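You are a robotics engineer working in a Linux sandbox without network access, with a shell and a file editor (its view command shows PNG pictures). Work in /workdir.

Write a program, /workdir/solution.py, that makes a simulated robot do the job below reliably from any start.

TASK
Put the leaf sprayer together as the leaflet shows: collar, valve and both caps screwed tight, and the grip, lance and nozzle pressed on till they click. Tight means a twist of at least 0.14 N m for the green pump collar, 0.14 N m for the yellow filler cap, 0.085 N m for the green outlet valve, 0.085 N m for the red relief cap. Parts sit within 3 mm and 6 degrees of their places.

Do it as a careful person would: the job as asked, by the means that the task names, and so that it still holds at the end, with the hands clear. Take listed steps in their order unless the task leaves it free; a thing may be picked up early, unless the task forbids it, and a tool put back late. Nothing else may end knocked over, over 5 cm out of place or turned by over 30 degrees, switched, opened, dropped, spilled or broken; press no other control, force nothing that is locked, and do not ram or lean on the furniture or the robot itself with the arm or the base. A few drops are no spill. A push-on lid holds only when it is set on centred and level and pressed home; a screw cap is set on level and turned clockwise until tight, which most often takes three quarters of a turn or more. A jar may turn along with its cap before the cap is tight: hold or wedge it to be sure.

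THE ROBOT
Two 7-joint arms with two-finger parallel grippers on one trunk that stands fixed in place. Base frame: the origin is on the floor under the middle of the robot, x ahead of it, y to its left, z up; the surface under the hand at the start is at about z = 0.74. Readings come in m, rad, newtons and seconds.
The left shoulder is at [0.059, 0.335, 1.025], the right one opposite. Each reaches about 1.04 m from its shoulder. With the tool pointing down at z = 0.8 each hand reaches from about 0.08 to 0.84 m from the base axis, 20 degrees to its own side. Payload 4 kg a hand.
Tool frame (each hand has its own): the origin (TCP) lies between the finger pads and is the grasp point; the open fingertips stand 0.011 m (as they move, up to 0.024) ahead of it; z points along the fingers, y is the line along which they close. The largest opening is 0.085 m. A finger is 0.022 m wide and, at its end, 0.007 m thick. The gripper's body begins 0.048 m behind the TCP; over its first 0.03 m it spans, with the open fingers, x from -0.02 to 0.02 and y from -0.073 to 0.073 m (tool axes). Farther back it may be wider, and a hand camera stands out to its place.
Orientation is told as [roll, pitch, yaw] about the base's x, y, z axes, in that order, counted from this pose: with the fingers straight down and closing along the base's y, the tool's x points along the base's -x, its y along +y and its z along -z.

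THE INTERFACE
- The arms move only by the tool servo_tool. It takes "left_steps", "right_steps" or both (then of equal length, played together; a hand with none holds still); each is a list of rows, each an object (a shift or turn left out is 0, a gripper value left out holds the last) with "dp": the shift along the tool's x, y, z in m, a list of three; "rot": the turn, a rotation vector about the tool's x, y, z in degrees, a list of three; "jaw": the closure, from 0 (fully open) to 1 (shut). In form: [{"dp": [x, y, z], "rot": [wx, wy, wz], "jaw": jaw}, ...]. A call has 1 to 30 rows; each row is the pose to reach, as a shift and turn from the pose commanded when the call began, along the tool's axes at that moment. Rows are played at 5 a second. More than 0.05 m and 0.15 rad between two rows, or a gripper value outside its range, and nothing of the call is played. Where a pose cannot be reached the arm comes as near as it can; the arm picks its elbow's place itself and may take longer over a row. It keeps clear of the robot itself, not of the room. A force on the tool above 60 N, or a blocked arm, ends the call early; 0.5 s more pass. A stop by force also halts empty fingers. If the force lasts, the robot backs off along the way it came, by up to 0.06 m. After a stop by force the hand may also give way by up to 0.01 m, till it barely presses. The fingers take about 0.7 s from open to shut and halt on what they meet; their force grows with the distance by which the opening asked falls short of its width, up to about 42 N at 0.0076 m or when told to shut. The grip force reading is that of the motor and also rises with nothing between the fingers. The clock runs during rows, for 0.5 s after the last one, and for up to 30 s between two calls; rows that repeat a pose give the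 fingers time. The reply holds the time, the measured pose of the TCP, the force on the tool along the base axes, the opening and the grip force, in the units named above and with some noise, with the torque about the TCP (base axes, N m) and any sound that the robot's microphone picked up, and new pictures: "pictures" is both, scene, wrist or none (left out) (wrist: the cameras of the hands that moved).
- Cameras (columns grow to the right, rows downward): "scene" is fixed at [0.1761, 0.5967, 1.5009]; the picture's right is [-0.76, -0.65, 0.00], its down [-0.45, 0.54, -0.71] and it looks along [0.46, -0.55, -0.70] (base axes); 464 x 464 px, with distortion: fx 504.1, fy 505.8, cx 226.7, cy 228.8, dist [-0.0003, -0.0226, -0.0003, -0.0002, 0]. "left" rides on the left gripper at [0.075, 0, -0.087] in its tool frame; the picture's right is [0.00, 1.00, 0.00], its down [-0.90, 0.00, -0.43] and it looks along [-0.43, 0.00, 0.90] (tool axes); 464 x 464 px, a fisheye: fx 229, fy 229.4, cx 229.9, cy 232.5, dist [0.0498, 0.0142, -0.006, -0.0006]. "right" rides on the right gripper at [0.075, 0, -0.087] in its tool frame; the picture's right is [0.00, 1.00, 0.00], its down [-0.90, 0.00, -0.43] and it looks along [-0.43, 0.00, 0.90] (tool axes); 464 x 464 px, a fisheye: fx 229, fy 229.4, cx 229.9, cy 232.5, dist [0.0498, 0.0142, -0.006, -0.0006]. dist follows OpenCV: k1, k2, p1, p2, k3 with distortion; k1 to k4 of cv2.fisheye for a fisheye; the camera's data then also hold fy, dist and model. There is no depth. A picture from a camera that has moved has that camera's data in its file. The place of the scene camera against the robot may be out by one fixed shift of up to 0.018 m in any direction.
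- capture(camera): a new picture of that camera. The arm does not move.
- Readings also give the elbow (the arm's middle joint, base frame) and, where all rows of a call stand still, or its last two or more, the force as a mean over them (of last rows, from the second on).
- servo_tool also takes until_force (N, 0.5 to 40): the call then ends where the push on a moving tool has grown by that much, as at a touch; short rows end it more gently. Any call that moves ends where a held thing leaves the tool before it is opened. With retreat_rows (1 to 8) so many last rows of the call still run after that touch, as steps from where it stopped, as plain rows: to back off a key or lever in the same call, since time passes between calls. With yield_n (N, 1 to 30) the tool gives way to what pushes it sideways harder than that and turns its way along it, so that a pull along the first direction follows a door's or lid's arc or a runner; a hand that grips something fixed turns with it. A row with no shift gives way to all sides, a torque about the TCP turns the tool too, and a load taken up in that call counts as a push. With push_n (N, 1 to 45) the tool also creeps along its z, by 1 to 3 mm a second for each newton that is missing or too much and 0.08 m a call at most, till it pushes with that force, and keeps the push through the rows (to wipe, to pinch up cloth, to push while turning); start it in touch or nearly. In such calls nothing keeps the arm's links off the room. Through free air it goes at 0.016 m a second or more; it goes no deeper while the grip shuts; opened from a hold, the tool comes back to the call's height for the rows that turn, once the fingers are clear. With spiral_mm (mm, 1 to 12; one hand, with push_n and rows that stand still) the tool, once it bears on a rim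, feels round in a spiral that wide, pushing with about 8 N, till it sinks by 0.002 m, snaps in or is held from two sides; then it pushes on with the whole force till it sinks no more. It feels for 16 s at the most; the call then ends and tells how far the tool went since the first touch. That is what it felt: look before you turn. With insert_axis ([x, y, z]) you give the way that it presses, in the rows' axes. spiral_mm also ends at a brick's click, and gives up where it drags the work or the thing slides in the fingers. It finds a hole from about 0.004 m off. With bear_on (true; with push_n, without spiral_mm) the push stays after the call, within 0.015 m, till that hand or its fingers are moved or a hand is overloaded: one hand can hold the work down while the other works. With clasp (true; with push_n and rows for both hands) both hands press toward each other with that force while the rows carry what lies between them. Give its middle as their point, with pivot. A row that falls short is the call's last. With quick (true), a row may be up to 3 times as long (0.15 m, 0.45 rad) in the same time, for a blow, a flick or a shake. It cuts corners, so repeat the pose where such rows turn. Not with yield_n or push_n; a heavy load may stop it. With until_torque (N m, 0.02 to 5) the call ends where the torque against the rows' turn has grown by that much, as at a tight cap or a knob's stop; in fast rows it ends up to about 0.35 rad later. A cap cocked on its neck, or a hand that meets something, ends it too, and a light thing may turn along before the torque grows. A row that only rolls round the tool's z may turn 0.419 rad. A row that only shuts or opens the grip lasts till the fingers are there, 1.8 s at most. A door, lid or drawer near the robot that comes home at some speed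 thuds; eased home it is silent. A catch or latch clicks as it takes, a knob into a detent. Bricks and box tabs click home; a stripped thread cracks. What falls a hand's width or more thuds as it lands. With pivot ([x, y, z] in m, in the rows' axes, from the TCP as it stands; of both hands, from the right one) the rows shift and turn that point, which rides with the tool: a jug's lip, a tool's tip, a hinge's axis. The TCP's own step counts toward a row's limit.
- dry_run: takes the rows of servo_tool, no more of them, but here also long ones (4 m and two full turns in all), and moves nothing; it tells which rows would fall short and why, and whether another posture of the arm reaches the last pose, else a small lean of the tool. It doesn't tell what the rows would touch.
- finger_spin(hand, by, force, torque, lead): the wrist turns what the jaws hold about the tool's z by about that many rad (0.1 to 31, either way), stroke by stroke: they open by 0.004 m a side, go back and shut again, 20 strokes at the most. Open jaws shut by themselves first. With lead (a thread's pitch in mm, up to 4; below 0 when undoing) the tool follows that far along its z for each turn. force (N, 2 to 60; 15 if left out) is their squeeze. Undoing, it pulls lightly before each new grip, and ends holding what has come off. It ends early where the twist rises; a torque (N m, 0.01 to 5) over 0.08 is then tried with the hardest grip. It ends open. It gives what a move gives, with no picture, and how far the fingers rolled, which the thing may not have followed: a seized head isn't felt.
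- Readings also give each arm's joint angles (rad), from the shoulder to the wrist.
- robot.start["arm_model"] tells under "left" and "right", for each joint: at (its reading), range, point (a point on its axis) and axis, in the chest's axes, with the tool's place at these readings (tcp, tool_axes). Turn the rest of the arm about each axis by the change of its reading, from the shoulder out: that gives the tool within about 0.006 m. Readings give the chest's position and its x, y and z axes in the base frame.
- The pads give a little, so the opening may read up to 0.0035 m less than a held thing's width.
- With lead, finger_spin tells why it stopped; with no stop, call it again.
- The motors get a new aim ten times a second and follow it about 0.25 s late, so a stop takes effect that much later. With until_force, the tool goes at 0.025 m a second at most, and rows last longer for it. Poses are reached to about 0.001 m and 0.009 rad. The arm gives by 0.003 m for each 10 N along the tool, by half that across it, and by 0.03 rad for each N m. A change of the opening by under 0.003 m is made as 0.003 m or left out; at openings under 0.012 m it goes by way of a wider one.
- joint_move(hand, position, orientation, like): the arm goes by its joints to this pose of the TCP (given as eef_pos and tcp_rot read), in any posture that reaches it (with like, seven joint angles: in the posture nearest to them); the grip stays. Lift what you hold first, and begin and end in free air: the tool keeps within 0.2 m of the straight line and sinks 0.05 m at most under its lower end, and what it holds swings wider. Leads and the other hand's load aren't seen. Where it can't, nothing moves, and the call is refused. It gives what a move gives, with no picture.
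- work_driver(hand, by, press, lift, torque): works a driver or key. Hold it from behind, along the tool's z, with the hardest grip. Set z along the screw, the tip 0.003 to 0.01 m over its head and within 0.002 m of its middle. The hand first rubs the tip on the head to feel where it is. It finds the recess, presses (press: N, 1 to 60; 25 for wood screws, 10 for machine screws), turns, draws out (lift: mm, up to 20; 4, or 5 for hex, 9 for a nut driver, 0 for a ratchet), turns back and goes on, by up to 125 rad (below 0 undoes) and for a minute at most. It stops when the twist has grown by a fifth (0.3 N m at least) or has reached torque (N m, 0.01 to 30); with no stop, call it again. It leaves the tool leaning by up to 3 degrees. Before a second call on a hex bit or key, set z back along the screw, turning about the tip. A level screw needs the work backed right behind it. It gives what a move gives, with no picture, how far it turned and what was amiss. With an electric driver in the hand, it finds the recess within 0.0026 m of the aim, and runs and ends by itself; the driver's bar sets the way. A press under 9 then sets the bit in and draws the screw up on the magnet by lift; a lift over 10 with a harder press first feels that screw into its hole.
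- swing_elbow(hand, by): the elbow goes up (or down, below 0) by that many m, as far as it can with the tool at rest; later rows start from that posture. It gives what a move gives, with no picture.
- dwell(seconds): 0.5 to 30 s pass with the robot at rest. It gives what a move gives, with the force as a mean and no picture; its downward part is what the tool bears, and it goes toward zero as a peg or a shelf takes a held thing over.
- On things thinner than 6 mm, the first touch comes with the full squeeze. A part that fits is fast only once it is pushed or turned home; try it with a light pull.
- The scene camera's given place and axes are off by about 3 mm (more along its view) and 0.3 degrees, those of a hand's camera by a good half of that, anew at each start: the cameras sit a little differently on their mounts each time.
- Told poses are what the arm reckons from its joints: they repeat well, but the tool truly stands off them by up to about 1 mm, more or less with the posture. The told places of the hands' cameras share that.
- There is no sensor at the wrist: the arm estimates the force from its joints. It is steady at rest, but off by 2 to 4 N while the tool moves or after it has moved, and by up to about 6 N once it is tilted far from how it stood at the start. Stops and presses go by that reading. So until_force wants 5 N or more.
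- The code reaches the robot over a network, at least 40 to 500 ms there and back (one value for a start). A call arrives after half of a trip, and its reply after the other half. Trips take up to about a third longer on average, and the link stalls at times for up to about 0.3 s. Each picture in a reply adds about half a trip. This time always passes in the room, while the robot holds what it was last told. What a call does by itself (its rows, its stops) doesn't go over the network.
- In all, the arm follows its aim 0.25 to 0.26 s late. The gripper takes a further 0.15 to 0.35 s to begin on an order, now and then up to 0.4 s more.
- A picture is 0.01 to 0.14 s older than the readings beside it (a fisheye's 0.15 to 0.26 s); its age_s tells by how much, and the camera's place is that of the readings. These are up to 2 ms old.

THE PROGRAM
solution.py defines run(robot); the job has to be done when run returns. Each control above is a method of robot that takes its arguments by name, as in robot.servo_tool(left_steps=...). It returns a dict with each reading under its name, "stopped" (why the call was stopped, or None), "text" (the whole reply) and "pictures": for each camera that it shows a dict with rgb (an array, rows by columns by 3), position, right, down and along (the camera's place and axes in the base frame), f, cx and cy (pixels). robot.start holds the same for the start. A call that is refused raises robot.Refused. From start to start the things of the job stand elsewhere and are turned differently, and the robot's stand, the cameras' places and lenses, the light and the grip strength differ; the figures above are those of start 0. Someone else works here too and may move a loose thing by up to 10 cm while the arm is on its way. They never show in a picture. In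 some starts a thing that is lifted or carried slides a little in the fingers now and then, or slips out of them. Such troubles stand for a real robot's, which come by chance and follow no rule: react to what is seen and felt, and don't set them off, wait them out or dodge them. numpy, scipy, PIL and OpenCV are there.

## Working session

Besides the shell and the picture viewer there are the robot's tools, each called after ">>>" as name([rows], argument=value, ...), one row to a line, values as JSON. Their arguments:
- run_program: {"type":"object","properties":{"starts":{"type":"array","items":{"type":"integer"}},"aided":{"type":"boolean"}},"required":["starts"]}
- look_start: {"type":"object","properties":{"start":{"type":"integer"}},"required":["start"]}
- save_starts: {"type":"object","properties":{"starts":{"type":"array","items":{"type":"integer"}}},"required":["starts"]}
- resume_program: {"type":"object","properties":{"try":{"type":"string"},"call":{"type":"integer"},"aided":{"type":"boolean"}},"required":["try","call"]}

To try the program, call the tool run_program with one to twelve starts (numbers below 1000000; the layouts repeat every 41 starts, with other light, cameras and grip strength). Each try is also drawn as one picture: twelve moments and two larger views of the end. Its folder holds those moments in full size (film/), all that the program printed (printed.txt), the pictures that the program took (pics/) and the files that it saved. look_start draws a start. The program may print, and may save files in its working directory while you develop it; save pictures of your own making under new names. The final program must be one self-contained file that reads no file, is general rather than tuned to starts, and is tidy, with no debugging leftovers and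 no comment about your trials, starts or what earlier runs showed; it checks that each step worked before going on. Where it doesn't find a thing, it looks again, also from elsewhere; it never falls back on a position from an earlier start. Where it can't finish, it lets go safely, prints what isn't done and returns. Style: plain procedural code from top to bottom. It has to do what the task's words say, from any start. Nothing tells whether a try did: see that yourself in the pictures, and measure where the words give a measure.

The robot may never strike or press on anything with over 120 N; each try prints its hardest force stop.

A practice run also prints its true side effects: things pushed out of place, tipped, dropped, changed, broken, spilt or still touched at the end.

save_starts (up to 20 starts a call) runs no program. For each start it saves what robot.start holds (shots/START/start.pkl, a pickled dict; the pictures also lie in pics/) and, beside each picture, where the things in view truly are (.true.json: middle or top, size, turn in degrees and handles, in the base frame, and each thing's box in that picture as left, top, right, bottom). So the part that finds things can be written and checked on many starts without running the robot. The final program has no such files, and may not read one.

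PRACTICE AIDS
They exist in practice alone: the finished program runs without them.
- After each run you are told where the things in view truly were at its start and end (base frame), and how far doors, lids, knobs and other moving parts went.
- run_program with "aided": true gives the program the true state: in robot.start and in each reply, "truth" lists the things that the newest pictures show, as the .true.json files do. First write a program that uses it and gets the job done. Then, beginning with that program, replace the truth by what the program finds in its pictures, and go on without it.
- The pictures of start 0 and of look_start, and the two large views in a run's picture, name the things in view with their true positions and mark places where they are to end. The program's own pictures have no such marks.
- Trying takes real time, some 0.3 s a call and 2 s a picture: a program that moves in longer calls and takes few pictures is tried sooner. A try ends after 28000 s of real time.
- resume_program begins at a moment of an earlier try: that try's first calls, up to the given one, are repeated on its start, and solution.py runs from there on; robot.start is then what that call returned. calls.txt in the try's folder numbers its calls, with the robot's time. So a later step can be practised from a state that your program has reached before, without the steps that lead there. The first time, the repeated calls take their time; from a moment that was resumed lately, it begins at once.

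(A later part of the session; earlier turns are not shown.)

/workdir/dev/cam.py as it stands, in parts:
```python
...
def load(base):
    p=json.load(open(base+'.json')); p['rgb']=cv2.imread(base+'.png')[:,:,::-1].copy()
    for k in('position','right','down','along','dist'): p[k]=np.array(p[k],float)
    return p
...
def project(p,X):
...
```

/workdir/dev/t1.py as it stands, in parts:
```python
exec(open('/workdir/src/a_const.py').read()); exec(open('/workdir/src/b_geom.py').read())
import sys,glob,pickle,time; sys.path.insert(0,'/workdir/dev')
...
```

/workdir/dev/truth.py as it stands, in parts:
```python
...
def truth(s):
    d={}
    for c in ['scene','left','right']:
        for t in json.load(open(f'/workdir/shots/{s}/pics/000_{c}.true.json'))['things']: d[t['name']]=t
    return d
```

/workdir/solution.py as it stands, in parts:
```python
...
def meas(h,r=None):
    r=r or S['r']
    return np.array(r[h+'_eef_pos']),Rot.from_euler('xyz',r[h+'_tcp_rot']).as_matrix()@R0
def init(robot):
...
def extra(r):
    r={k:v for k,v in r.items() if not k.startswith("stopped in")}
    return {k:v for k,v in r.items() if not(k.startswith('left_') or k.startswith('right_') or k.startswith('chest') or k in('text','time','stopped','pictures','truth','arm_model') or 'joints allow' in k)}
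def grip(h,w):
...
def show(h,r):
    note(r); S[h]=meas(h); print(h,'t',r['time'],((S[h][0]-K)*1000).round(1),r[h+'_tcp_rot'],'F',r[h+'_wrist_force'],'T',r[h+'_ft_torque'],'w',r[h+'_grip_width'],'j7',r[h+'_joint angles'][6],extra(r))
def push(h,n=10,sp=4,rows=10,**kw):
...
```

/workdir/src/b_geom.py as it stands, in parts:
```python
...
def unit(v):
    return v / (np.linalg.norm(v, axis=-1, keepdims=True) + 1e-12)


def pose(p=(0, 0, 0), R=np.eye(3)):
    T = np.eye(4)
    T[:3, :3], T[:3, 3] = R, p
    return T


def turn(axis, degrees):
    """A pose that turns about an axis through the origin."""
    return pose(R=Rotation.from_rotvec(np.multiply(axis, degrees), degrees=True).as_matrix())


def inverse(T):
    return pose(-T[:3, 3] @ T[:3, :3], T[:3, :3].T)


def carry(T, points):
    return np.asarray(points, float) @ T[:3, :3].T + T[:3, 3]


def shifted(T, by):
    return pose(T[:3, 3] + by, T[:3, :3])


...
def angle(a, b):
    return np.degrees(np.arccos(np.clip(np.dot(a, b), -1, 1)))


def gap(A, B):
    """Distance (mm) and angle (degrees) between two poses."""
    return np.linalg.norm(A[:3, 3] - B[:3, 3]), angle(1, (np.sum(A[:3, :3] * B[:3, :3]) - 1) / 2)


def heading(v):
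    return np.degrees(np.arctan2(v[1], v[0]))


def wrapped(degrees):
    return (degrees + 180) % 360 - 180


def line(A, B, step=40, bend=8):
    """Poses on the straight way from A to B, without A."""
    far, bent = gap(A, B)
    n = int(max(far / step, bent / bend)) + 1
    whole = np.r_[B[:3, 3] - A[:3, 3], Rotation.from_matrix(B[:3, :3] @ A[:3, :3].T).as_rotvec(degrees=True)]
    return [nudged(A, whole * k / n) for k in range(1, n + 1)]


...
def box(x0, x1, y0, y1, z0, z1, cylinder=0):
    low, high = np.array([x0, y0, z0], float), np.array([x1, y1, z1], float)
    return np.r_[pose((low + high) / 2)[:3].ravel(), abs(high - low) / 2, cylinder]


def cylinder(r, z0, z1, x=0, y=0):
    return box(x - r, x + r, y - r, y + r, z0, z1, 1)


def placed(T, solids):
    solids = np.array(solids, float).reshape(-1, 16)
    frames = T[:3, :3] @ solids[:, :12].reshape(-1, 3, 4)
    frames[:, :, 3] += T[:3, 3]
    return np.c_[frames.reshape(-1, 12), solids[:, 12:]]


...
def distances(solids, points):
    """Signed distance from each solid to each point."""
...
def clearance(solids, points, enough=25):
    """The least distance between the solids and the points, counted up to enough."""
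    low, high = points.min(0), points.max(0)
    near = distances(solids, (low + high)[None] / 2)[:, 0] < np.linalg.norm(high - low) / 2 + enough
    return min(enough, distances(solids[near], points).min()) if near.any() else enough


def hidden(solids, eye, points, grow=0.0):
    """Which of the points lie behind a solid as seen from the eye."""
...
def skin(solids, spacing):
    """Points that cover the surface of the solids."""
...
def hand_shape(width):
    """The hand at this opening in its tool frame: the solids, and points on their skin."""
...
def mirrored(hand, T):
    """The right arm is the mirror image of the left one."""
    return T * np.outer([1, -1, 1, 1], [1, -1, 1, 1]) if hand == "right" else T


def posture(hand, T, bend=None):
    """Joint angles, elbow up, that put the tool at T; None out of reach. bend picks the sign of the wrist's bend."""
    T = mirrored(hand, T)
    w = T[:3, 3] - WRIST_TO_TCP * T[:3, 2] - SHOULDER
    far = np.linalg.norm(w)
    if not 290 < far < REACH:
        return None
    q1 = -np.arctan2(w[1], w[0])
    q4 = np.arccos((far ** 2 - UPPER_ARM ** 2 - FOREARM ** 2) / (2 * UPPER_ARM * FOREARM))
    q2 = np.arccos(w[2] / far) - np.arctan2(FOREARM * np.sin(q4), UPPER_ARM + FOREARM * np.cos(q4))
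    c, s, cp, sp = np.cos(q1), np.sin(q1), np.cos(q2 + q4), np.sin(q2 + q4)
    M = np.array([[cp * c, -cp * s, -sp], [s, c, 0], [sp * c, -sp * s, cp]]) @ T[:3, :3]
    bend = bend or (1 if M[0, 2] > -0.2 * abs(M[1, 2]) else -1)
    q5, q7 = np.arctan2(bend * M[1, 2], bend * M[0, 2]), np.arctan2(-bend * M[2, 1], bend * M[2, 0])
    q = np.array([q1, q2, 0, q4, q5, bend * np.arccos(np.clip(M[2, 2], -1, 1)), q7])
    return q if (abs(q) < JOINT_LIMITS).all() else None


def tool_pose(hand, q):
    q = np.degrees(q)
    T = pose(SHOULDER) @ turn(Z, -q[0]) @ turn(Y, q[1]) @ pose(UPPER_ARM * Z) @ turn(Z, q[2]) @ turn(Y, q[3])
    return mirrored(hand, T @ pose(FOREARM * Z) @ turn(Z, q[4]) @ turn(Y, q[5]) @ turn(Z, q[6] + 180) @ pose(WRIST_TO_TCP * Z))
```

>>> resume_program(try="014_start6", call=97, aided=true)

```text
start 6: the program crashed; ended at 327 s after 57 calls; force stops 4, the hardest at 90 N; side effects: spray tank tipped; spray sieve is still touched; picture: runs/015_start6/film.png
truly, at the start (base frame, m): pump seal middle [0.468, 0.112, 0.753], turned -15.0 degrees; pump barrel middle [0.67, 0.13, 0.797], turned -90.0 degrees; valve ball middle [0.534, 0.159, 0.758], turned 82.0 degrees; pump plunger middle [0.67, 0.21, 0.803], turned -90.0 degrees; filler strainer middle [0.711, -0.316, 0.775], turned -117.0 degrees; dip tube middle [0.71, -0.4, 0.802], turned -90.0 degrees; nozzle filter middle [0.437, -0.275, 0.749], turned -152.0 degrees; relief poppet middle [0.461, 0.308, 0.763], turned 98.0 degrees; green pump collar middle [0.615, 0.305, 0.765], turned -21.0 degrees; black pump grip middle [0.584, 0.22, 0.763], turned 31.0 degrees; yellow filler cap middle [0.631, -0.496, 0.754], turned 108.0 degrees; green outlet valve middle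 [0.428, -0.404, 0.753], turned -43.0 degrees; brass lance middle [0.68, 0.29, 0.793], turned -90.0 degrees; orange nozzle middle [0.627, -0.401, 0.759], turned 78.0 degrees; red relief cap middle [0.488, -0.406, 0.763], turned -62.0 degrees; sprayer tank middle [0.61, -0.075, 0.81], turned -90.0 degrees
truly, at the end (base frame, m): pump plunger middle [0.515, 0.384, 0.824], turned -5.0 degrees; filler strainer middle [0.702, -0.271, 0.904], turned -117.0 degrees; dip tube middle [0.702, -0.354, 0.802], turned -89.0 degrees; nozzle filter middle [0.437, -0.275, 0.749], turned -152.0 degrees; green pump collar middle [0.515, 0.391, 0.825], turned -2.0 degrees; black pump grip middle [0.627, 0.321, 0.763], turned 70.0 degrees; yellow filler cap middle [0.631, -0.496, 0.754], turned 108.0 degrees; green outlet valve middle [0.428, -0.404, 0.753], turned -43.0 degrees; brass lance middle [0.669, 0.335, 0.793], turned -90.0 degrees; orange nozzle middle [0.618, -0.356, 0.759], turned 78.0 degrees; red relief cap middle [0.48, -0.362, 0.763], turned -62.0 degrees; sprayer tank middle [0.431, 0.332, 0.812], turned 178.0 degrees; sprayer board middle [0.6, -0.005, 0.759], turned -90.0 degrees; muslin middle [0.547, -0.643, 0.757], its own corners [[0.653, -0.579, 0.741], [0.612, -0.685, 0.741], [0.574, -0.785, 0.761], [0.4, -0.572, 0.741]], 38% lying open
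 so far': '4, the hardest at 90 N'}
      ('poppet', ([-204.0, 430.0, 5.0], 82.0, 180)) ('r tank', ([-179.0, 382.0, 63.0], 178.0, 90))
left t 311.6 err [ 0.3  0.2 21.5] 0.38 F [1.1, 0.5, 1.2] T [-0.07, 0.24, 0.1] w 0.0324 stopped in row 3 (left hand): the force on the tool changed by as much as w {'stops so far': '4, the hardest at 90 N'}
   z 0.1549
      ('poppet', ([-204.0, 430.0, 5.0], 82.0, 180)) ('r tank', ([-179.0, 382.0, 62.0], 178.0, 90))
{'stops so far': '4, the hardest at 90 N'}
      ('poppet', ([-204.0, 430.0, 5.0], 82.0, 180)) ('r tank', ([-179.0, 382.0, 62.0], 178.0, 90))
jm left dt 1.7 dq [-0.09 -0.19  0.03 -0.09 -0.01  0.28  0.12] vs like 0.02 err [ 0.6 -0.4  0.4] None {'stops so far': '4, the hardest at 90 N'}
jm right dt 3.0 dq [ 0.23  0.8  -0.01 -0.87  0.03  0.07 -0.23] vs like 0.04 err [ 0.1  0.4 -1. ] None {'stops so far': '4, the hardest at 90 N'}
      ('rainer', ([92.0, -222.0, 26.0], -117.0, 0))
jm right dt 1.4 dq [ 0.07 -0.04 -0.   -0.04  0.    0.08 -0.07] vs like 0.04 err [ 0.2  0.5 -0.1] None {'stops so far': '4, the hardest at 90 N'}
grip (0.0496, 28.8)
no posture [np.float64(0.3965210164678412), np.float64(0.33320403263623627), 1.0]
Traceback (most recent call last):
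  File "solution.py", line 312, in run
    put(h,'filler strainer','fill',.118,.05,p[2]-.7486,-90,.06); up(h,.08)
    ~~~^^^^^^^^^^^^^^^^^^^^^^^^^^^^^^^^^^^^^^^^^^^^^^^^^^^^^^^^
  File "solution.py", line 293, in put
    P=port(h,n); R=rpy(0,0,yaw); jm(h,[P[0],P[1],safe],R); go(h,([P[0],P[1],K[2]+z0+o],R)); brief(h,name,'sprayer tank'); down(h,dz); brief(h,name,'sprayer tank')
                                 ~~^^^^^^^^^^^^^^^^^^^^^^
  File "solution.py", line 282, in jm
    r=note(S['robot'].joint_move(hand=h,position=list(map(float,p)),orientation=Rot.from_matrix(R@R0).as_euler('xyz').tolist(),**({} if q is None else dict(like=q.tolist()))))
           ~~~~~~~~~~~~~~~~~~~~~^^^^^^^^^^^^^^^^^^^^^^^^^^^^^^^^^^^^^^^^^^^^^^^^^^^^^^^^^^^^^^^^^^^^^^^^^^^^^^^^^^^^^^^^^^^^^^^^^^^^^^^^^^^^^^^^^^^^^^^^^^^^^^^^^^^^^^^^^^^^^^
Refused: it found no way there; nothing moved
```

```bash
cd /workdir; cat runs/015_start6/printed.txt | head -c 6000
```

```text
left t 244.0 err [ 0.  0. -6.] 0.11 F [2.3, 1.2, 12.3] T [-0.27, 0.33, 0.31] w 0.0532  {}
left t 246.7 err [ -1.3   0.7 -10.4] 0.91 F [0.2, 0.0, -2.9] T [-0.07, 0.16, 0.07] w 0.066  {}
      ('collar', ([3.0, 56.0, 122.0], 147.0, 0)) ('r tank', ([2.0, -28.0, 61.0], -90.0, 0)) ('lunger', ([3.0, 54.0, 112.0], 82.0, 1))
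jm left dt 3.1 dq [-0.52 -0.28 -0.51  0.57  0.37 -0.39 -0.19] vs like 0.02 err [ 2.8 -4.4 14.2] None {}
      ('p grip', ([-26.0, 270.0, 14.0], 31.0, 0))
jm left dt 1.9 dq [ 0.01  0.04  0.01  0.05  0.02 -0.08 -0.01] vs like 0.01 err [ 1.4 -1.4  6.9] None {}
left t 253.1 err [ 7.2 -6.6 68.9] 5.21 F [-4.4, -0.1, 10.2] T [-0.49, -0.08, -0.18] w 0.0792 stopped in row 2 (left hand): the force on the tool passed its limit at 90  {'stops so far': '1, the hardest at 90 N'}
left t 255.6 err [ 10.2 -12.   93.8] 3.49 F [0.3, -0.4, 5.4] T [-0.31, -0.02, 0.06] w 0.0768 stopped in row 5 (left hand): the force on the tool passed its limit at 80  {'stops so far': '2, the hardest at 90 N'}
grip (0.0436, 7.4)
left t 262.2 err [ 3.1 -1.6  7.3] 1.13 F [3.8, -1.0, 12.8] T [-0.43, -0.19, -0.04] w 0.0428  {'stops so far': '2, the hardest at 90 N'}
left t 263.3 err [ -2.8   1.4 -33.9] 1.58 F [0.8, 1.4, -0.8] T [-0.36, 0.16, 0.17] w 0.0144 stopped in row 3 (left hand): the held thing left the tool; the commanded p {'stops so far': '2, the hardest at 90 N'}
jm left dt 2.4 dq [ 0.33  0.28  0.01 -0.63 -0.01  0.34 -0.32] vs like 0.01 err [-0.1 -0.4  0.5] None {'stops so far': '2, the hardest at 90 N'}
      ('p grip', ([12.0, 318.0, 14.0], 58.0, 0)) ('lunger', ([-15.0, 250.0, 115.0], -20.0, 2))
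left t 269.1 err [ 0.1 -0.2 -0.3] 0.11 F [1.1, 1.1, -1.0] T [-0.35, 0.19, 0.19] w 0.0  {'stops so far': '2, the hardest at 90 N'}
   z 0.1733
      ('p grip', ([12.0, 318.0, 14.0], 58.0, 0)) ('lunger', ([-15.0, 250.0, 115.0], -20.0, 2))
left t 271.9 [  3.   54.5 127.3] [0.0, -0.001, -3.14] F [1.3, 1.3, 1.6] T [-0.28, 0.23, 0.06] w 0.0 j7 -0.525 {'stops so far': '2, the hardest at 90 N'}
      ('p grip', ([12.0, 318.0, 14.0], 58.0, 0)) ('lunger', ([-15.0, 250.0, 115.0], -20.0, 2))
left t 274.7 [ 3.2 54.7 72.2] [0.0, -0.001, -3.14] F [-0.2, 0.1, -0.1] T [-0.02, 0.05, 0.06] w 0.0 j7 -0.525 {'stops so far': '2, the hardest at 90 N'}
      ('p grip', ([12.0, 318.0, 14.0], 58.0, 0)) ('lunger', None)
left t 277.6 [ 3.2 54.5 24.3] [0.002, 0.0, -3.14] F [-5.5, 5.8, 15.1] T [-0.42, 0.35, 0.09] w 0.0 j7 -0.524 {'stops so far': '2, the hardest at 90 N'}
      ('p grip', ([12.0, 318.0, 14.0], 58.0, 0)) ('lunger', None)
left t 280.4 [ 3.2 54.4 24.2] [0.002, 0.0, -3.142] F [-9.5, 8.1, 25.1] T [-0.35, 0.47, 0.08] w 0.0 j7 -0.524 {'stops so far': '2, the hardest at 90 N'}
      ('p grip', ([12.0, 318.0, 14.0], 58.0, 0)) ('lunger', None)
left t 283.2 [ 3.3 54.3 24.2] [0.002, 0.0, -3.142] F [-11.1, 9.4, 29.6] T [-0.35, 0.53, 0.07] w 0.0 j7 -0.524 {'stops so far': '2, the hardest at 90 N'}
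      ('p grip', ([12.0, 318.0, 14.0], 58.0, 0)) ('lunger', None)
left t 284.2 err [ 0.1  0.  -8. ] 0.0 F [-7.3, 6.8, 19.3] T [-0.39, 0.38, 0.08] w 0.0  {'stops so far': '2, the hardest at 90 N'}
left t 287.9 err [ -0.3   0.  -13.1] 0.11 F [-0.4, 0.2, -1.7] T [-0.12, -0.14, 0.14] w 0.0548  {'stops so far': '2, the hardest at 90 N'}
      ('p grip', ([12.0, 318.0, 14.0], 58.0, 0)) ('lunger', None)
jm left dt 3.2 dq [-0.49 -0.62 -0.02  0.88  0.01 -0.26  0.47] vs like 0.01 err [-0.4  0.7 -0.4] None {'stops so far': '2, the hardest at 90 N'}
      ('poppet', ([-204.0, 430.0, 5.0], 82.0, 180))
jm left dt 2.3 dq [-0.17 -0.18  0.03  0.07 -0.01  0.11  0.21] vs like 0.02 err [ 0.3 -1.3  0.1] None {'stops so far': '2, the hardest at 90 N'}
left t 294.9 err [ 4.5  2.2 49.3] 1.06 F [-2.9, 1.9, 1.0] T [-0.32, -0.08, -0.03] w 0.04 stopped in row 4 (left hand): the force on the tool passed its limit at 60  {'stops so far': '3, the hardest at 90 N'}
left t 296.5 err [ 6.6 -5.6 68.2] 6.35 F [-3.0, 3.5, 6.3] T [-0.38, -0.24, 0.1] w 0.0612 stopped in row 5 (left hand): the force on the tool passed its limit at 85  {'stops so far': '4, the hardest at 90 N'}
grip (0.0332, 12.4)
left t 303.3 err [  1.9  -2.9 -21. ] 0.92 F [-1.7, 0.2, 0.2] T [-0.15, -0.27, -0.05] w 0.0324 stopped in row 3 (left hand): the held thing left the tool; the commanded p {'stops so far': '4, the hardest at 90 N'}
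jm left dt 5.5 dq [ 0.02  0.01 -0.02 -0.28 -0.01  0.27  1.54] vs like 0.03 err [ 0.7 -0.7 -0.1] None {'stops so far': '4, the hardest at 90 N'}
      ('poppet', ([-204.0, 430.0, 5.0], 82.0, 180)) ('r tank', ([-179.0, 382.0, 63.0], 178.0, 90))
left t 311.6 err [ 0.3  0.2 21.5] 0.38 F [1.1, 0.5, 1.2] T [-0.07, 0.24, 0.1] w 0.0324 stopped in row 3 (left hand): the force on the tool changed by as much as w {'stops so far': '4, the hardest at 90 N'}
   z 0.1549
      ('poppet', ([-204.0, 430.0, 5.0], 82.0, 180)) ('r tank', ([-179.0, 382.0, 62.0], 178.0, 90))
{'stops so far': '4, the hardest at 90 N'}
      ('poppet', ([-204.0, 430.0, 5.0], 82.0, 180)) ('r tank', ([-179.0, 382.0, 62.0], 178.0, 90))
jm left dt 1.7 dq [-0.09 -0.19  0.03 -0.09 -0.01  0.28  0.12] vs like 0.02 err [ 0.6 -0.4  0.4] None {'stops so far': '4, the hardest at 90 N'}
jm right dt 3.0 dq [ 0.23  0.8  -0.01 -0.87  0.03  0.07 -0.23] vs like 0.04 err [ 0.1  0.4 -1. ] None {'stops so far': '4, the hardest at 90 N'}
      ('rainer', ([92.0, -222.0, 26.0], -117.0, 0))
jm right dt 1.4 dq [ 0.07 -0.04 -0.   -0.04  0.    0.08 -0.07] vs like 0.04 err [ 0.2  0.5 -0.1] None {'stops so far': '4, the hardest at 90 N'}
grip (0.0496, 28.8)
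no posture [np.float64(0.3965210164678412), np.float64(0.33320403263623627), 1.0]
Traceback (most recent call last):
  File "solution.py", line 312, in run
    put(h,'filler strainer','fill',.118,.05,p[2]-.7486,-90,.06); up(h,.08)
    ~~~^^^^^^^^^^^^^^^^^^^^^^^^^^^^^^^^^^^^^^^^^^^^^^^^^^^
```

```bash
cd /workdir
cat > dev/col.py <<'EOF'
import sys,json,glob; sys.path.insert(0,'/workdir/dev')
from cam import *; from truth import truth
np.set_printoptions(suppress=True,precision=2,linewidth=170)
import collections
D=collections.defaultdict(list); W=[]
def px(p,X):
    uv=project(p,X).round().astype(int); ok=(uv>=0).all(-1)&(uv<464).all(-1); uv=uv[ok]; return p['rgb'][uv[:,1],uv[:,0]].astype(float)
for s in list(range(43))+[82]:
    T=truth(s); k=np.array(T['sprayer tank']['centre'])+[0,.0255,0]
    for c in('left','right'):
        p=load(f'/workdir/shots/{s}/pics/000_{c}')
        seen={t['name'] for t in json.load(open(f'/workdir/shots/{s}/pics/000_{c}.true.json'))['things']}
        g=np.stack(np.meshgrid(np.linspace(-.05,.05,15),np.linspace(-.09,.09,15),[0]),-1).reshape(-1,3)
        w=px(p,g+[k[0],k[1],.8436]); 
        if len(w)<50: continue
        w=w[w.sum(1)>np.percentile(w.sum(1),60)]; w=np.median(w,0)
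        if w.min()<90: continue
        b=np.median(px(p,g*[.5,2,1]+[k[0]-.11,k[1],.7486]),0); t=np.median(px(p,g*[.5,2,1]+[k[0]-.25,k[1],.74]),0)
        W.append(np.r_[s,w,b,t]); D['board'].append(b/w); D['table'].append(t/w)
        for n in seen:
            t=T[n]
            if n.startswith(('sprayer','mus')) or t['centre'][0]>p['position'][0]+.25: continue
            X=np.array(t['centre']); 
            if n=='pump seal': X=X+[0,.0195,0]
            if n in('nozzle filter','relief poppet'): X=X+[0,0,.006]
            if n=='pump plunger': X=X+[0,.006,-.045]
            v=px(p,X[None])
            if len(v): D[n].append(v[0]/w)
W=np.array(W); print(W[:14]); print(np.percentile(W[:,1:4]/W[:,2:3],[0,5,50,95,100],axis=0),np.percentile(W[:,2],[0,5,50,95,100]))
for n,v in D.items():
    v=np.array(v); hsv=cv2.cvtColor(v[None].astype(np.float32),cv2.COLOR_RGB2HSV)[0]; hsv[:,0]=(hsv[:,0]+60)%360-60
    print(f'{n:22s}',len(v),'H',np.percentile(hsv[:,0],[5,50,95]).round(),'S',np.percentile(hsv[:,1],[5,50,95]),'V',np.percentile(hsv[:,2],[5,50,95]))
EOF
python3 dev/col.py
```

```text
[[  0.  218.  215.  205.  189.  166.  116.  177.  134.   85. ]
 [  0.  227.5 223.  212.  200.  174.  123.  188.  147.   99. ]
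 [  1.  237.5 230.  218.  202.  170.  122.  185.  136.   93. ]
 [  1.  255.  253.  241.  218.  183.  133.  197.  143.   98. ]
 [  2.  223.5 207.5 181.  192.  146.   90.  164.  106.   59. ]
 [  2.  228.  211.  186.  193.  146.   92.  165.  105.   59. ]
 [  3.  217.  215.  202.  187.  155.  109.  162.  118.   76. ]
 [  3.  182.  191.  185.5 156.  139.  100.  130.   99.   65. ]
 [  4.  217.  214.  191.  190.  160.  101.  161.  114.   65. ]
 [  4.  218.  207.  183.5 191.  156.   96.  159.  107.   60. ]
 [  5.  245.  234.  214.  209.  179.  122.  191.  140.   83. ]
 [  5.  255.  255.  254.  235.  206.  145.  218.  169.  106. ]
 [  6.  242.  238.  221.  211.  182.  123.  197.  146.   87. ]
 [  6.  249.  239.  220.  213.  179.  121.  202.  151.   95. ]]
[[0.95 1.   0.87]
 [0.99 1.   0.88]
 [1.02 1.   0.92]
 [1.08 1.   0.97]
 [1.13 1.   1.  ]] [180.   198.35 225.   253.   255.  ]
board                  88 H [33. 36. 40.] S [0.34 0.39 0.42] V [0.82 0.86 0.9 ]
table                  88 H [27. 28. 32.] S [0.46 0.53 0.58] V [0.71 0.78 0.85]
valve ball             86 H [221. 223. 225.] S [0.52 0.59 0.66] V [0.56 0.77 0.96]
nozzle filter          71 H [221. 223. 231.] S [0.42 0.65 0.81] V [0.37 0.61 0.78]
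pump seal              87 H [14. 17. 23.] S [0.56 0.69 0.91] V [0.48 0.76 0.9 ]
black pump grip        19 H [-39.  13. 265.] S [0.03 0.08 0.28] V [0.09 0.21 0.34]
orange nozzle          27 H [18. 22. 25.] S [0.72 0.82 0.93] V [0.61 0.9  0.99]
relief poppet          85 H [35. 39. 63.] S [0.28 0.82 0.96] V [0.44 0.66 1.12]
red relief cap         67 H [2. 4. 6.] S [0.64 0.75 0.87] V [0.52 0.78 0.9 ]
green pump collar      31 H [127. 132. 137.] S [0.48 0.54 0.58] V [0.34 0.5  0.65]
green outlet valve     75 H [127. 132. 142.] S [0.35 0.46 0.56] V [0.4  0.52 0.67]
yellow filler cap      12 H [34. 47. 50.] S [0.35 0.79 0.83] V [0.47 0.91 0.99]
pump barrel            8 H [-14.  25.  41.] S [0.07 0.27 0.4 ] V [0.1  0.13 0.33]
```

```bash
cd /workdir; cat > src/a_const.py <<'EOF'
"""Puts the leaf sprayer together as its leaflet shows.

Lengths are in mm and angles in degrees; only joint angles are in rad. A pose is a 4 x 4 matrix.
A part's own frame has its origin in the middle of its lower end and its z along its axis.
"""
import functools
from types import SimpleNamespace

import cv2
import numpy as np
from scipy import ndimage
from scipy.spatial.transform import Rotation

X, Y, Z = np.eye(3)
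DOWNWARD = np.diag([-1.0, 1.0, -1.0, 1.0])
HANDS = ("left", "right")

SHOULDER = np.array([60.0, 330.0, 1025.0])
UPPER_ARM, FOREARM, WRIST_TO_TCP, REACH = 420.8, 314.3, 309.5, 718
JOINT_LIMITS = np.array([2.0, 2.1, 2.9, 2.45, 2.3, 1.95, 2.85])
FULL_OPENING = 85.2
CAMERA = np.array([75.0, 0.0, -87.0])

TABLE_TOP, BOARD_TOP, TANK_HEIGHT = 740.0, 748.6, 95.0

# The stands on the board, from its middle: x, y, radius, height.
STANDS = [(70, 340, 13, 20), (60, 260, 18, 12), (60, 180, 21, 20), (100, -350, 13, 30),
          (-70, 335, 14, 14), (-110, 245, 15, 5), (-110, -305, 13, 10)]

# The tank's necks: x, y, and their turned sections as for the parts.
PUMP, FILLER, RELIEF, OUTLET = (0, 58), (0, -60), (-36, 0), (36, 0)
NECKS = {PUMP: [(95, 115, 21.5), (115, 122, 16.75)], FILLER: [(95, 113, 25)],
         RELIEF: [(95, 112, 9.5)], OUTLET: [(95, 112, 9.5)]}
BORES = {PUMP: (120.9, 14.3), FILLER: (111.9, 20.4), RELIEF: (109.6, 6.1), OUTLET: (109.6, 6.1)}

# The parts in the leaflet's order.
#   sections: turned sections (from z, to z, radius[, radius at the upper end]); colours: one for each section
#   holes: rims (z, radius) in the end faces
#   neck, mouth, rest: where it goes, the height at which it meets its partner, the height at which it comes to rest
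#   home: its height once it is screwed or pressed on; drop: how far it may fall when it is let go
#   band: the section that the fingers take
PARTS = {
    "seal": dict(sections=[(0, 8, 21.5)], colours=["coral"], holes=[(0, 17.5), (8, 17.5)],
                 neck=PUMP, mouth=122, rest=115.2, drop=5, band=0),
    "barrel": dict(sections=[(0, 88, 13.75), (88, 96, 21)], colours=["black"] * 2, holes=[(96, 11)],
                   neck=PUMP, mouth=123, rest=35.4, drop=6, band=1),
    "ball": dict(sections=[(0, 18.8, 9.4)], colours=["blue"], holes=[],
                 neck=PUMP, mouth=131.4, rest=39, drop=90, band=0),
    "plunger": dict(sections=[(0, 11, 10.5), (11, 109, 4)], colours=["coral", None], holes=[],
                    neck=PUMP, mouth=131.4, rest=57.9, drop=2, band=1),
    "collar": dict(sections=[(0, 33, 26.9)], colours=["green"], holes=[(0, 22), (33, 4.7)],
                   neck=PUMP, mouth=140, rest=110.9, home=105.2, drop=2, band=0, twist=0.14),
    "grip": dict(sections=[(0, 14, 9.5), (14, 24, 20), (24, 29, 20, 15)], colours=["black"] * 3, holes=[],
                 neck=PUMP, mouth=167, rest=160, home=153, drop=0, band=1),
    "poppet": dict(sections=[(0, 18, 5.5), (18, 28, 9.5)], colours=["brass"] * 2, holes=[],
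                   neck=RELIEF, mouth=112, rest=94, drop=4, band=1),
    "strainer": dict(sections=[(0, 42, 20.1), (42, 52, 25)], colours=["grey", "white"], holes=[(52, 17.5)],
                     neck=FILLER, mouth=113, rest=71, drop=5, band=1),
    "red cap": dict(sections=[(0, 28, 14.75)], colours=["red"], holes=[(0, 10.25), (28, 2)],
                    neck=RELIEF, mouth=122, rest=106, home=100, drop=2, band=0, twist=0.085),
    "yellow cap": dict(sections=[(0, 27, 29.5)], colours=["yellow"], holes=[(0, 25.25)],
                       neck=FILLER, mouth=123, rest=107, home=101, drop=2, band=0, twist=0.14),
    "dip tube": dict(sections=[(0, 80, 4.5), (80, 96, 5.6), (96, 106, 9.5)], colours=["white"] * 3, holes=[(106, 2.5)],
                     neck=OUTLET, mouth=112, rest=16, drop=4, band=2),
    "valve": dict(sections=[(0, 23, 15), (23, 46, 12.5), (46, 59, 10.5)], colours=["green"] * 3,
                  holes=[(0, 10.25), (59, 5)], neck=OUTLET, mouth=122, rest=106, home=100, drop=2, band=2, twist=0.085),
    "lance": dict(sections=[(0, 12, 4.75), (12, 29, 9), (29, 75, 4.5), (75, 89, 8)], colours=["brass"] * 4,
                  holes=[(89, 5)], neck=OUTLET, mouth=159, rest=153, home=147, drop=0, band=3),
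    "filter": dict(sections=[(0, 11, 4.3), (11, 19, 7.5)], colours=["grey", "blue"], holes=[],
                   neck=OUTLET, mouth=236, rest=225, drop=3, band=1),
    "nozzle": dict(sections=[(0, 33, 12)], colours=["orange"], holes=[(0, 8.5)],
                   neck=OUTLET, mouth=244, rest=230, home=224, drop=0, band=0),
}

# Pieces that stand out sideways, along the part's x: height of their axis, their section, its colour.
SIDE_PIECES = {"nozzle": (27, (10, 26, 7), "orange"), "valve": (34, (11, 20, 5), "red")}

state = SimpleNamespace()
EOF
cat > src/c_world.py <<'EOF'


# ---------------------------------------------------------------- what stands on the table

def height(name):
    return PARTS[name]["sections"][-1][1]


def middle(name, T):
    return carry(T, height(name) / 2 * Z)


def side_frame(name):
    return pose(SIDE_PIECES[name][0] * Z) @ turn(Y, 90)


@functools.lru_cache(None)
def part_solids(name):
    if name == "seal":
        return np.vstack([placed(turn(Z, a), box(17.5, 21.3, -3, 3, 0, 8)) for a in range(0, 360, 15)])
    solids = [cylinder((s[2] + s[-1]) / 2, s[0], s[1]) for s in PARTS[name]["sections"]]
    if name in SIDE_PIECES:
        z0, z1, r = SIDE_PIECES[name][1]
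        solids.append(placed(side_frame(name), cylinder(r, z0, z1))[0])
    return np.array(solids)


@functools.lru_cache(None)
def part_skin(name):
    return skin(part_solids(name), 6)


def tank_solids():
    """The tank with all that is on it so far, in its own frame."""
    solids = [box(-60, 60, -100, 100, 0, TANK_HEIGHT), box(-8, 8, -152, -100, 24, 88)]
    solids += [cylinder(r, z0, z1, *neck) for neck, sections in NECKS.items() for z0, z1, r in sections]
    return np.vstack(solids + [placed(T, part_solids(name)) for name, T in state.mounted.items()])


def furniture():
    """The table, the board with its stands, and the leaflet behind it."""
    solids = [box(200, 1200, -1200, 1200, 600, TABLE_TOP)]
    if state.board is not None:
        leaflet = placed(pose((178, 0, -9)) @ turn(Y, 28), box(0, 60, 40, 460, -20, 315))
        fixed = [box(-150, 150, -400, 400, -20, 0), leaflet] + [cylinder(r, 0, h, x, y) for x, y, r, h in STANDS]
        solids.append(placed(state.board, np.vstack(fixed)))
    return np.vstack(solids)


def obstacles(skip=None):
    solids = [furniture()] + [placed(T, part_solids(name)) for name, T in state.loose.items() if name != skip]
    if state.tank is not None:
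        solids.append(placed(state.tank, tank_solids()))
    return np.vstack(solids)


def floor_under(point):
    """The height of the table or of the board at this place."""
    x, y, _ = carry(inverse(state.board), point)
    return BOARD_TOP if abs(x) < 150 and abs(y) < 400 else TABLE_TOP


def on_neck(name, z):
    """The pose in the tank's frame of a part that stands on its neck at this height."""
    return pose((*PARTS[name]["neck"], z)) @ turn(Z, 180)
EOF
cat > src/d_motion.py <<'EOF'


# ---------------------------------------------------------------- moving

class Trouble(Exception):
    """A step did not go as planned."""


def order(control, **arguments):
    state.reading = getattr(state.robot, control)(**arguments)
    return state.reading


def measured(hand):
    R = Rotation.from_euler("xyz", state.reading[hand + "_tcp_rot"]).as_matrix()
    return pose(np.multiply(state.reading[hand + "_eef_pos"], 1000), R) @ DOWNWARD


def joints(hand):
    return np.array(state.reading[hand + "_joint angles"], float)


def opening(hand):
    return 1000 * state.reading[hand + "_grip_width"]


def force(hand):
    return np.array(state.reading.get(hand + "_mean force", state.reading[hand + "_wrist_force"]), float)


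def other(hand):
    return HANDS[hand == "left"]


def jaw(width):
    return float(np.clip(1 - width / FULL_OPENING, 0, 1))


def set_jaws(hand, width):
    order("servo_tool", **{hand + "_steps": [{"jaw": jaw(width)}]})
    return opening(hand)


def play(hand, poses, width=None, **options):
    """Plays the poses as rows and keeps track of the commanded pose. False if the rows were stopped."""
    while poses:
        start, rows = state.aim[hand], []
        for T in poses[:30]:
            D = inverse(start) @ T
            rot = Rotation.from_matrix(D[:3, :3]).as_rotvec(degrees=True)
            rows.append({"dp": (D[:3, 3] / 1000).tolist(), "rot": rot.tolist()})
            if width is not None:
                rows[-1]["jaw"] = jaw(width)
            if np.linalg.norm(rot) > 150:
                break
        played, poses = poses[:len(rows)], poses[len(rows):]
        reply = order("servo_tool", **{hand + "_steps": rows}, **options)
        state.aim[hand] = played[-1]
        if reply["stopped"]:
            here = measured(hand)
            way = [T for A, B in zip([start] + played, played) for T in line(A, B, 0.3, 0.3)]
            on_the_way = "row's line" in reply["text"]
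            state.aim[hand] = min(way, key=lambda T: np.hypot(*gap(T, here))) if on_the_way else here
            return False
    return True


def settle(hand):
    """With the tool in free air, its measured pose tells what the commanded one is. True if they agreed."""
    here = measured(hand)
    far, bent = gap(here, state.aim[hand])
    state.aim[hand] = here if far > 1.5 or bent > 1.2 else line(state.aim[hand], here, far / 2.5 + 1e-6, 360)[0]
    return far < 3 and bent < 2


def glide(hand, *goals, width=None, step=30):
    """Moves through free air along straight lines."""
    way = [T for A, B in zip((state.aim[hand],) + goals, goals) for T in line(A, B, step)]
    arrived = play(hand, way + way[-1:], width)
    return settle(hand) and arrived


def feel(hand, goal, newtons=7):
    """Moves slowly toward the goal and stops at a touch. Gives how far short of it the tool stands."""
    play(hand, line(state.aim[hand], goal, 4.5), until_force=newtons)
    return gap(measured(hand), goal)[0]


def load(hand, width=None):
    """Points that cover the hand and what it holds, in the tool's frame."""
    points = hand_shape(round(opening(hand) if width is None else width))[1]
    if state.held.get(hand):
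        name, T = state.held[hand]
        points = np.vstack([points, carry(T, part_skin(name))])
    return points


def hand_solids(hand):
    return placed(measured(hand), hand_shape(round(opening(hand)))[0])


def raised(hand, T, points, level):
    """T lifted until all the points are above the level, and drawn in toward the shoulder as far as the reach asks."""
    T = mirrored(hand, shifted(T, max(0, level - carry(T, points)[:, 2].min()) * Z))
    w = T[:3, 3] - WRIST_TO_TCP * T[:3, 2] - SHOULDER
    beyond = np.hypot(w[0], w[1]) - np.sqrt(max((REACH - 1) ** 2 - w[2] ** 2, 0))
    return mirrored(hand, shifted(T, -max(beyond, 0) * unit(w * [1, 1, 0])))


def swing(hand, A, B, qa, qb):
    """The tool's poses while the joints go evenly from qa to qb."""
    n = int(abs(qb - qa).max() / 0.02) + 2
    off = A[:3, 3] - tool_pose(hand, qa)[:3, 3]
    fine = [shifted(tool_pose(hand, qa + (qb - qa) * k / n), off * (1 - k / n)) for k in range(1, n)] + [B]
    way, last = [], A
    for T, following in zip(fine, fine[1:]):
        far, bent = gap(last, following)
        if far > 42 or bent > 7.8:
            way, last = way + line(last, T, 45, 8.2), T
    return way + line(last, B, 45, 8.2)


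def is_free(start, way, points, solids, margin):
    """Whether the way keeps the margin, or at least as much room as there is at its ends."""
    margin = min([margin] + [clearance(solids, carry(T, points)) - 1 for T in (start, way[-1])])
    fine = (T for A, B in zip([start] + way, way) for T in line(A, B, 15, 5))
    return all(clearance(solids, carry(T, points)) >= margin for T in fine)


def route(hand, goal, points):
    """A free way to the goal: the poses up, across and down, and the joint angles at the end of the way across."""
    start, solids = state.aim[hand], np.vstack([obstacles(), hand_solids(other(hand))])
    q_start, q_goal = posture(hand, start, joints(hand)), posture(hand, goal)
    far, bent = gap(start, goal)
    if far < 110 and abs(q_goal - q_start).max() < 0.6 and is_free(start, line(start, goal), points, solids, 8):
        return [], line(start, goal), [], q_goal
    turned_over = q_start[5] * q_goal[5] < 0
    for level in TABLE_TOP + np.array([125, 160, 200, 240, 290, 340]):
        A, B = raised(hand, start, points, level), raised(hand, goal, points, level)
        qa, qb = posture(hand, A, q_start), posture(hand, B, q_goal)
        up, across, down = line(start, A), swing(hand, A, B, qa, qb), line(B, goal)
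        blanket = box(200, 1200, -1200, 1200, 600, TABLE_TOP + (150 if turned_over else 100))
        if (is_free(start, up, points, solids, 10) and is_free(B, down, points, solids, 10)
                and all(clearance(np.vstack([solids, blanket]), carry(T, points), 60) > (50 if turned_over else 18)
                        for P, Q in zip([A] + across, across) for T in line(P, Q, 20, 5))):
            return up, across, down, qb
    raise Trouble("no free way for the %s hand" % hand)


def by_joints(hand, T, q):
    """Goes to T in the posture q, from and to places high above the table."""
    rpy = Rotation.from_matrix((T @ DOWNWARD)[:3, :3]).as_euler("xyz")
    try:
        order("joint_move", hand=hand, position=(T[:3, 3] / 1000).tolist(), orientation=rpy.tolist(), like=q.tolist())
    except state.robot.Refused:
        raise Trouble("the %s arm cannot change its posture" % hand)
    state.aim[hand] = T


def travel(hand, goal, width=None):
    """Takes the hand to the goal around all that is known, after the other hand has made room."""
    if state.at_work == other(hand):
        park(other(hand))
    state.at_work = hand
    points = load(hand) if width is None else np.vstack([load(hand), load(hand, width)])
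    for attempt in range(3):
        up, across, down, q = route(hand, goal, points)
        if up and (attempt or q[5] * joints(hand)[5] < 0):
            arrived = play(hand, up)
            if arrived:
                by_joints(hand, across[-1], q)
                arrived = play(hand, down + [goal], width)
        else:
            way = up + across + down
            way = [T for before, T in zip([state.aim[hand]] + way, way) if max(gap(before, T)) > 0.01]
            arrived = play(hand, way + [goal], width)
        if not arrived:
            settle(hand)
            raise Trouble("the %s hand was stopped on its way" % hand)
        if settle(hand):
            if abs(joints(hand)[2]) > 0.8:
                order("swing_elbow", hand=hand, by=0.3)
                settle(hand)
            return
    raise Trouble("the %s hand does not get to its place" % hand)


def park(hand):
    state.at_work = hand
    for yaw in sorted((90, 180, 250), key=lambda a: abs(wrapped(a - heading(-mirrored(hand, state.aim[hand])[:3, 0])))):
        goal = mirrored(hand, pose((380, 450, 1060)) @ turn(Z, yaw) @ DOWNWARD)
        if posture(hand, goal) is not None:
            travel(hand, goal)
            break
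    state.at_work = None


def effort(hand, q, before=None):
    """A price for a posture: for its distance from the one before, a nearly straight wrist and a stretched elbow."""
    before = joints(hand) if before is None else before
    return (0.35 * abs(q - before).max() + 1.5 * (q[5] * before[5] < 0) + 12 * max(0, 0.5 - abs(q[5]))
            + 4 * max(0, 0.7 - q[3]) + 2 * max(0, abs(q[6]) - 2.5))


def viewpoint(target, distance, hands=HANDS, unlike=()):
    """The hand and tool pose from which the target is best seen, if possible not from the places in unlike."""
    solids, choices = obstacles(), []
    blockers = solids[distances(solids, target[None])[:, 0] > 12]
    for hand in hands:
        outward = unit((target - SHOULDER * [1, 1 if hand == "left" else -1, 1]) * [1, 1, 0])
        for lean in range(0, 60, 12):
            for yaw in range(0, 360, 20):
                T = pose(target) @ turn(np.cross(outward, Z), lean) @ turn(Z, yaw) @ DOWNWARD @ pose((-18, 0, -distance))
                q = posture(hand, T)
                if q is not None:
                    sight = unit(carry(T, CAMERA) - target)
                    alike = sum(max(0, 32 - angle(sight, unit(eye - target))) for eye in unlike)
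                    change = 2.5 * (state.at_work == other(hand))
                    choices.append((lean / 20 + effort(hand, q) + alike / 6 + change, hand, T))
    best = None
    for price, hand, T in sorted(choices, key=lambda c: c[0]):
        if best and price >= best[0]:
            break
        if clearance(solids, carry(T, load(hand))) > 14:
            price += 8 * hidden(blockers, carry(T, CAMERA), target + 12 * np.array([X, -X, Y, -Y])).mean()
            if not best or price < best[0]:
                best = price, hand, T
    return best and best[1:]
EOF
python3 - <<'EOF'
s=open('/workdir/src/b_geom.py').read()
a=s.index('def posture('); b=s.index('def tool_pose')
s=s[:a]+'''def posture(hand, T, like=None):
    """Joint angles, elbow up, that put the tool at T, or None. With like: the nearest ones, whatever the limits."""
    T = mirrored(hand, T)
    w = T[:3, 3] - WRIST_TO_TCP * T[:3, 2] - SHOULDER
    far = np.linalg.norm(w)
    if like is None and not 290 < far < REACH:
        return None
    q1 = -np.arctan2(w[1], w[0])
    q4 = np.arccos(np.clip((far ** 2 - UPPER_ARM ** 2 - FOREARM ** 2) / (2 * UPPER_ARM * FOREARM), -1, 1))
    q2 = np.arccos(w[2] / far) - np.arctan2(FOREARM * np.sin(q4), UPPER_ARM + FOREARM * np.cos(q4))
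    c, s, cp, sp = np.cos(q1), np.sin(q1), np.cos(q2 + q4), np.sin(q2 + q4)
    M = np.array([[cp * c, -cp * s, -sp], [s, c, 0], [sp * c, -sp * s, cp]]) @ T[:3, :3]
    found = []
    for bend in (1, -1):
        q5, q7 = np.arctan2(bend * M[1, 2], bend * M[0, 2]), np.arctan2(-bend * M[2, 1], bend * M[2, 0])
        q = np.array([q1, q2, 0, q4, q5, bend * np.arccos(np.clip(M[2, 2], -1, 1)), q7])
        if like is not None:
            found.append(q + 2 * np.pi * np.round((like - q) / (2 * np.pi)))
        elif (abs(q) < JOINT_LIMITS).all():
            return q
    return min(found, key=lambda q: abs(q - like).sum(), default=None)


'''+s[b:]
open('/workdir/src/b_geom.py','w').write(s)
EOF
cat > dev/collect.py <<'EOF'

import pickle
TRUE={'seal':'pump seal','barrel':'pump barrel','ball':'valve ball','plunger':'pump plunger','collar':'green pump collar','grip':'black pump grip','poppet':'relief poppet','strainer':'filler strainer','red cap':'red relief cap','yellow cap':'yellow filler cap','dip tube':'dip tube','valve':'green outlet valve','lance':'brass lance','filter':'nozzle filter','nozzle':'orange nozzle'}
def run(robot):
    state.robot=robot; state.reading=robot.start; state.aim={h:measured(h) for h in HANDS}; state.held={}; state.loose={}; state.mounted={}; state.at_work=None
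    truth={t['name']:t for t in robot.start['truth']}
    state.tank=state.board=pose(np.array([*truth['sprayer tank']['centre'][:2],0])*1000+[0,25.5,BOARD_TOP])
    shots=[]
    def shot(h,tag,r=None):
        r=r or robot.capture(camera=h); truth.update({t['name']:t for t in r['truth']})
        shots.append(dict(tag=tag,hand=h,pic=r['pictures'][h],reading={k:v for k,v in state.reading.items() if k not in('pictures','truth')},truth=r['truth']))
        for n,tn in TRUE.items():
            if tn in truth:
                t=truth[tn]; c=np.array(t['centre'])*1000; c[2]=t['foot_top_z'][1]*1000-height(n); state.loose[n]=pose(c)
        return shots[-1]['pic']['position']*1000
    def see(h,target,d,tag,unlike=()):
        v=viewpoint(np.array(target,float),d,(h,),unlike)
        if not v: print('no view',tag); return
        t=state.reading['time']
        try: travel(h,v[1])
        except Trouble as e: print('TROUBLE',tag,e); return
        print(tag,h,round(state.reading['time']-t,1),joints(h).round(1),posture(h,v[1]).round(1)); return shot(h,tag)
    for h in HANDS: shot(h,'start',robot.start)
    K=state.tank[:3,3]
    state.at_work='left'
    for h,sg,names in(('right',-1,['strainer','dip tube','yellow cap','nozzle','red cap','valve','filter']),('left',1,['seal','ball','poppet','grip','collar','lance','plunger','barrel'])):
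        for x,y in((-130,330),(70,330),(120,60),(-140,80)): see(h,K+[x,sg*y,0],230,'survey')
        eyes=[]
        for i in range(4):
            e=see(h,K+[0,0,115],55,'tank',eyes)
            if e is not None: eyes.append(e)
        for n in names:
            if TRUE[n] not in truth: print('unseen',n); continue
            eyes=[]
            for d in(85,55):
                e=see(h,np.array(truth[TRUE[n]]['centre'])*1000,d+max(0,height(n)/2-20),n,eyes)
                if e is not None: eyes.append(e)
    pickle.dump(shots,open('shots.pkl','wb'))
EOF
cat src/[a-d]_*.py dev/collect.py > solution.py
cat > dev/fake.py <<'EOF'
import sys,time; sys.path.insert(0,'/workdir/dev')
exec(open('/workdir/solution.py').read())
import cam,truth as TR
class Fake:
    class Refused(Exception): pass
    def __init__(s,n):
        s.start=cam.start(n); s.tr=list(TR.truth(n).values()); s.start['truth']=s.tr; s.r=dict(s.start); state.reading=s.r; s.T={h:measured(h) for h in HANDS}
    def put(s,h,T,q=None):
        s.T[h]=T; s.r=dict(s.r); s.r[h+'_eef_pos']=T[:3,3]/1000; s.r[h+'_tcp_rot']=Rotation.from_matrix((T@DOWNWARD)[:3,:3]).as_euler('xyz'); s.r[h+'_joint angles']=posture(h,T,np.array(s.r[h+'_joint angles'] if q is None else q))
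    def servo_tool(s,**k):
        for h in HANDS:
            T0=s.T[h]
            for r in k.get(h+'_steps',[]):
                T=T0@pose(np.array(r.get('dp',[0,0,0]))*1000,Rotation.from_rotvec(r.get('rot',[0,0,0]),degrees=True).as_matrix()); g=gap(T,s.T[h]); assert g[0]<50 and g[1]<8.59,g; s.put(h,T); s.r['time']+=.2
        s.r['time']+=.7; return s.r
    def joint_move(s,hand,position,orientation,like): s.put(hand,pose(np.array(position)*1000,Rotation.from_euler('xyz',orientation).as_matrix())@DOWNWARD,like); print('jm'); return s.r
    def swing_elbow(s,**k): return s.r
    def capture(s,camera): return dict(pictures=s.start['pictures'],truth=s.tr)
import os; os.chdir('/tmp'); t=time.time(); f=Fake(int(sys.argv[1])); run(f); print(time.time()-t,f.r['time'])
EOF
python3 dev/fake.py 7 | cut -c1-60 | awk 'NR%3==0 || /TROUB|no view|jm|unseen/'
```

```text
survey right 2.3 [ 0.2  0.7  0.   1.1 -0.   0.9  1.9] [ 0.2 
tank right 0.9 [ 0.4  0.9  0.   0.9 -0.   1.1  1.4] [ 0.4  0
strainer right 4.3 [-0.   0.7  0.   2.   0.1 -0.4  2.4] [-0.
jm
dip tube right 3.2 [-0.1  1.   0.   0.7 -0.   1.3  1.9] [-0.
yellow cap right 1.1 [-0.2  1.1  0.   0.7  0.   1.3  1.2] [-
red cap right 3.7 [0.2 0.7 0.  1.7 0.  0.8 1.6] [0.2 0.7 0. 
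valve right 1.1 [0.  0.7 0.  1.6 0.  0.8 0.3] [0.  0.7 0.  1
survey left 5.8 [0.1 0.6 0.  1.3 0.  1.3 1.7] [0.1 0.6 0.  1
survey left 1.9 [0.5 0.7 0.  1.  0.  1.4 1.2] [0.5 0.7 0.  1
tank left 0.9 [ 0.5  1.   0.   0.7 -0.   1.2  0.9] [ 0.5  1.
seal left 1.1 [0.7 0.8 0.  1.4 0.  0.9 1.4] [0.7 0.8 0.  1.4
poppet left 2.3 [0.2 0.8 0.  1.3 0.  1.  1.9] [0.2 0.8 0.  1
grip left 1.1 [-0.1  1.   0.   1.  -0.   1.1  0.1] [-0.1  1.
lance left 3.5 [ 0.   0.9  0.   0.9 -0.   1.1  1.7] [ 0.   0
plunger left 1.1 [ 0.1  0.9  0.   0.9 -0.   1.1  1.6] [ 0.1 
2.351980447769165 97.10000000000063
```

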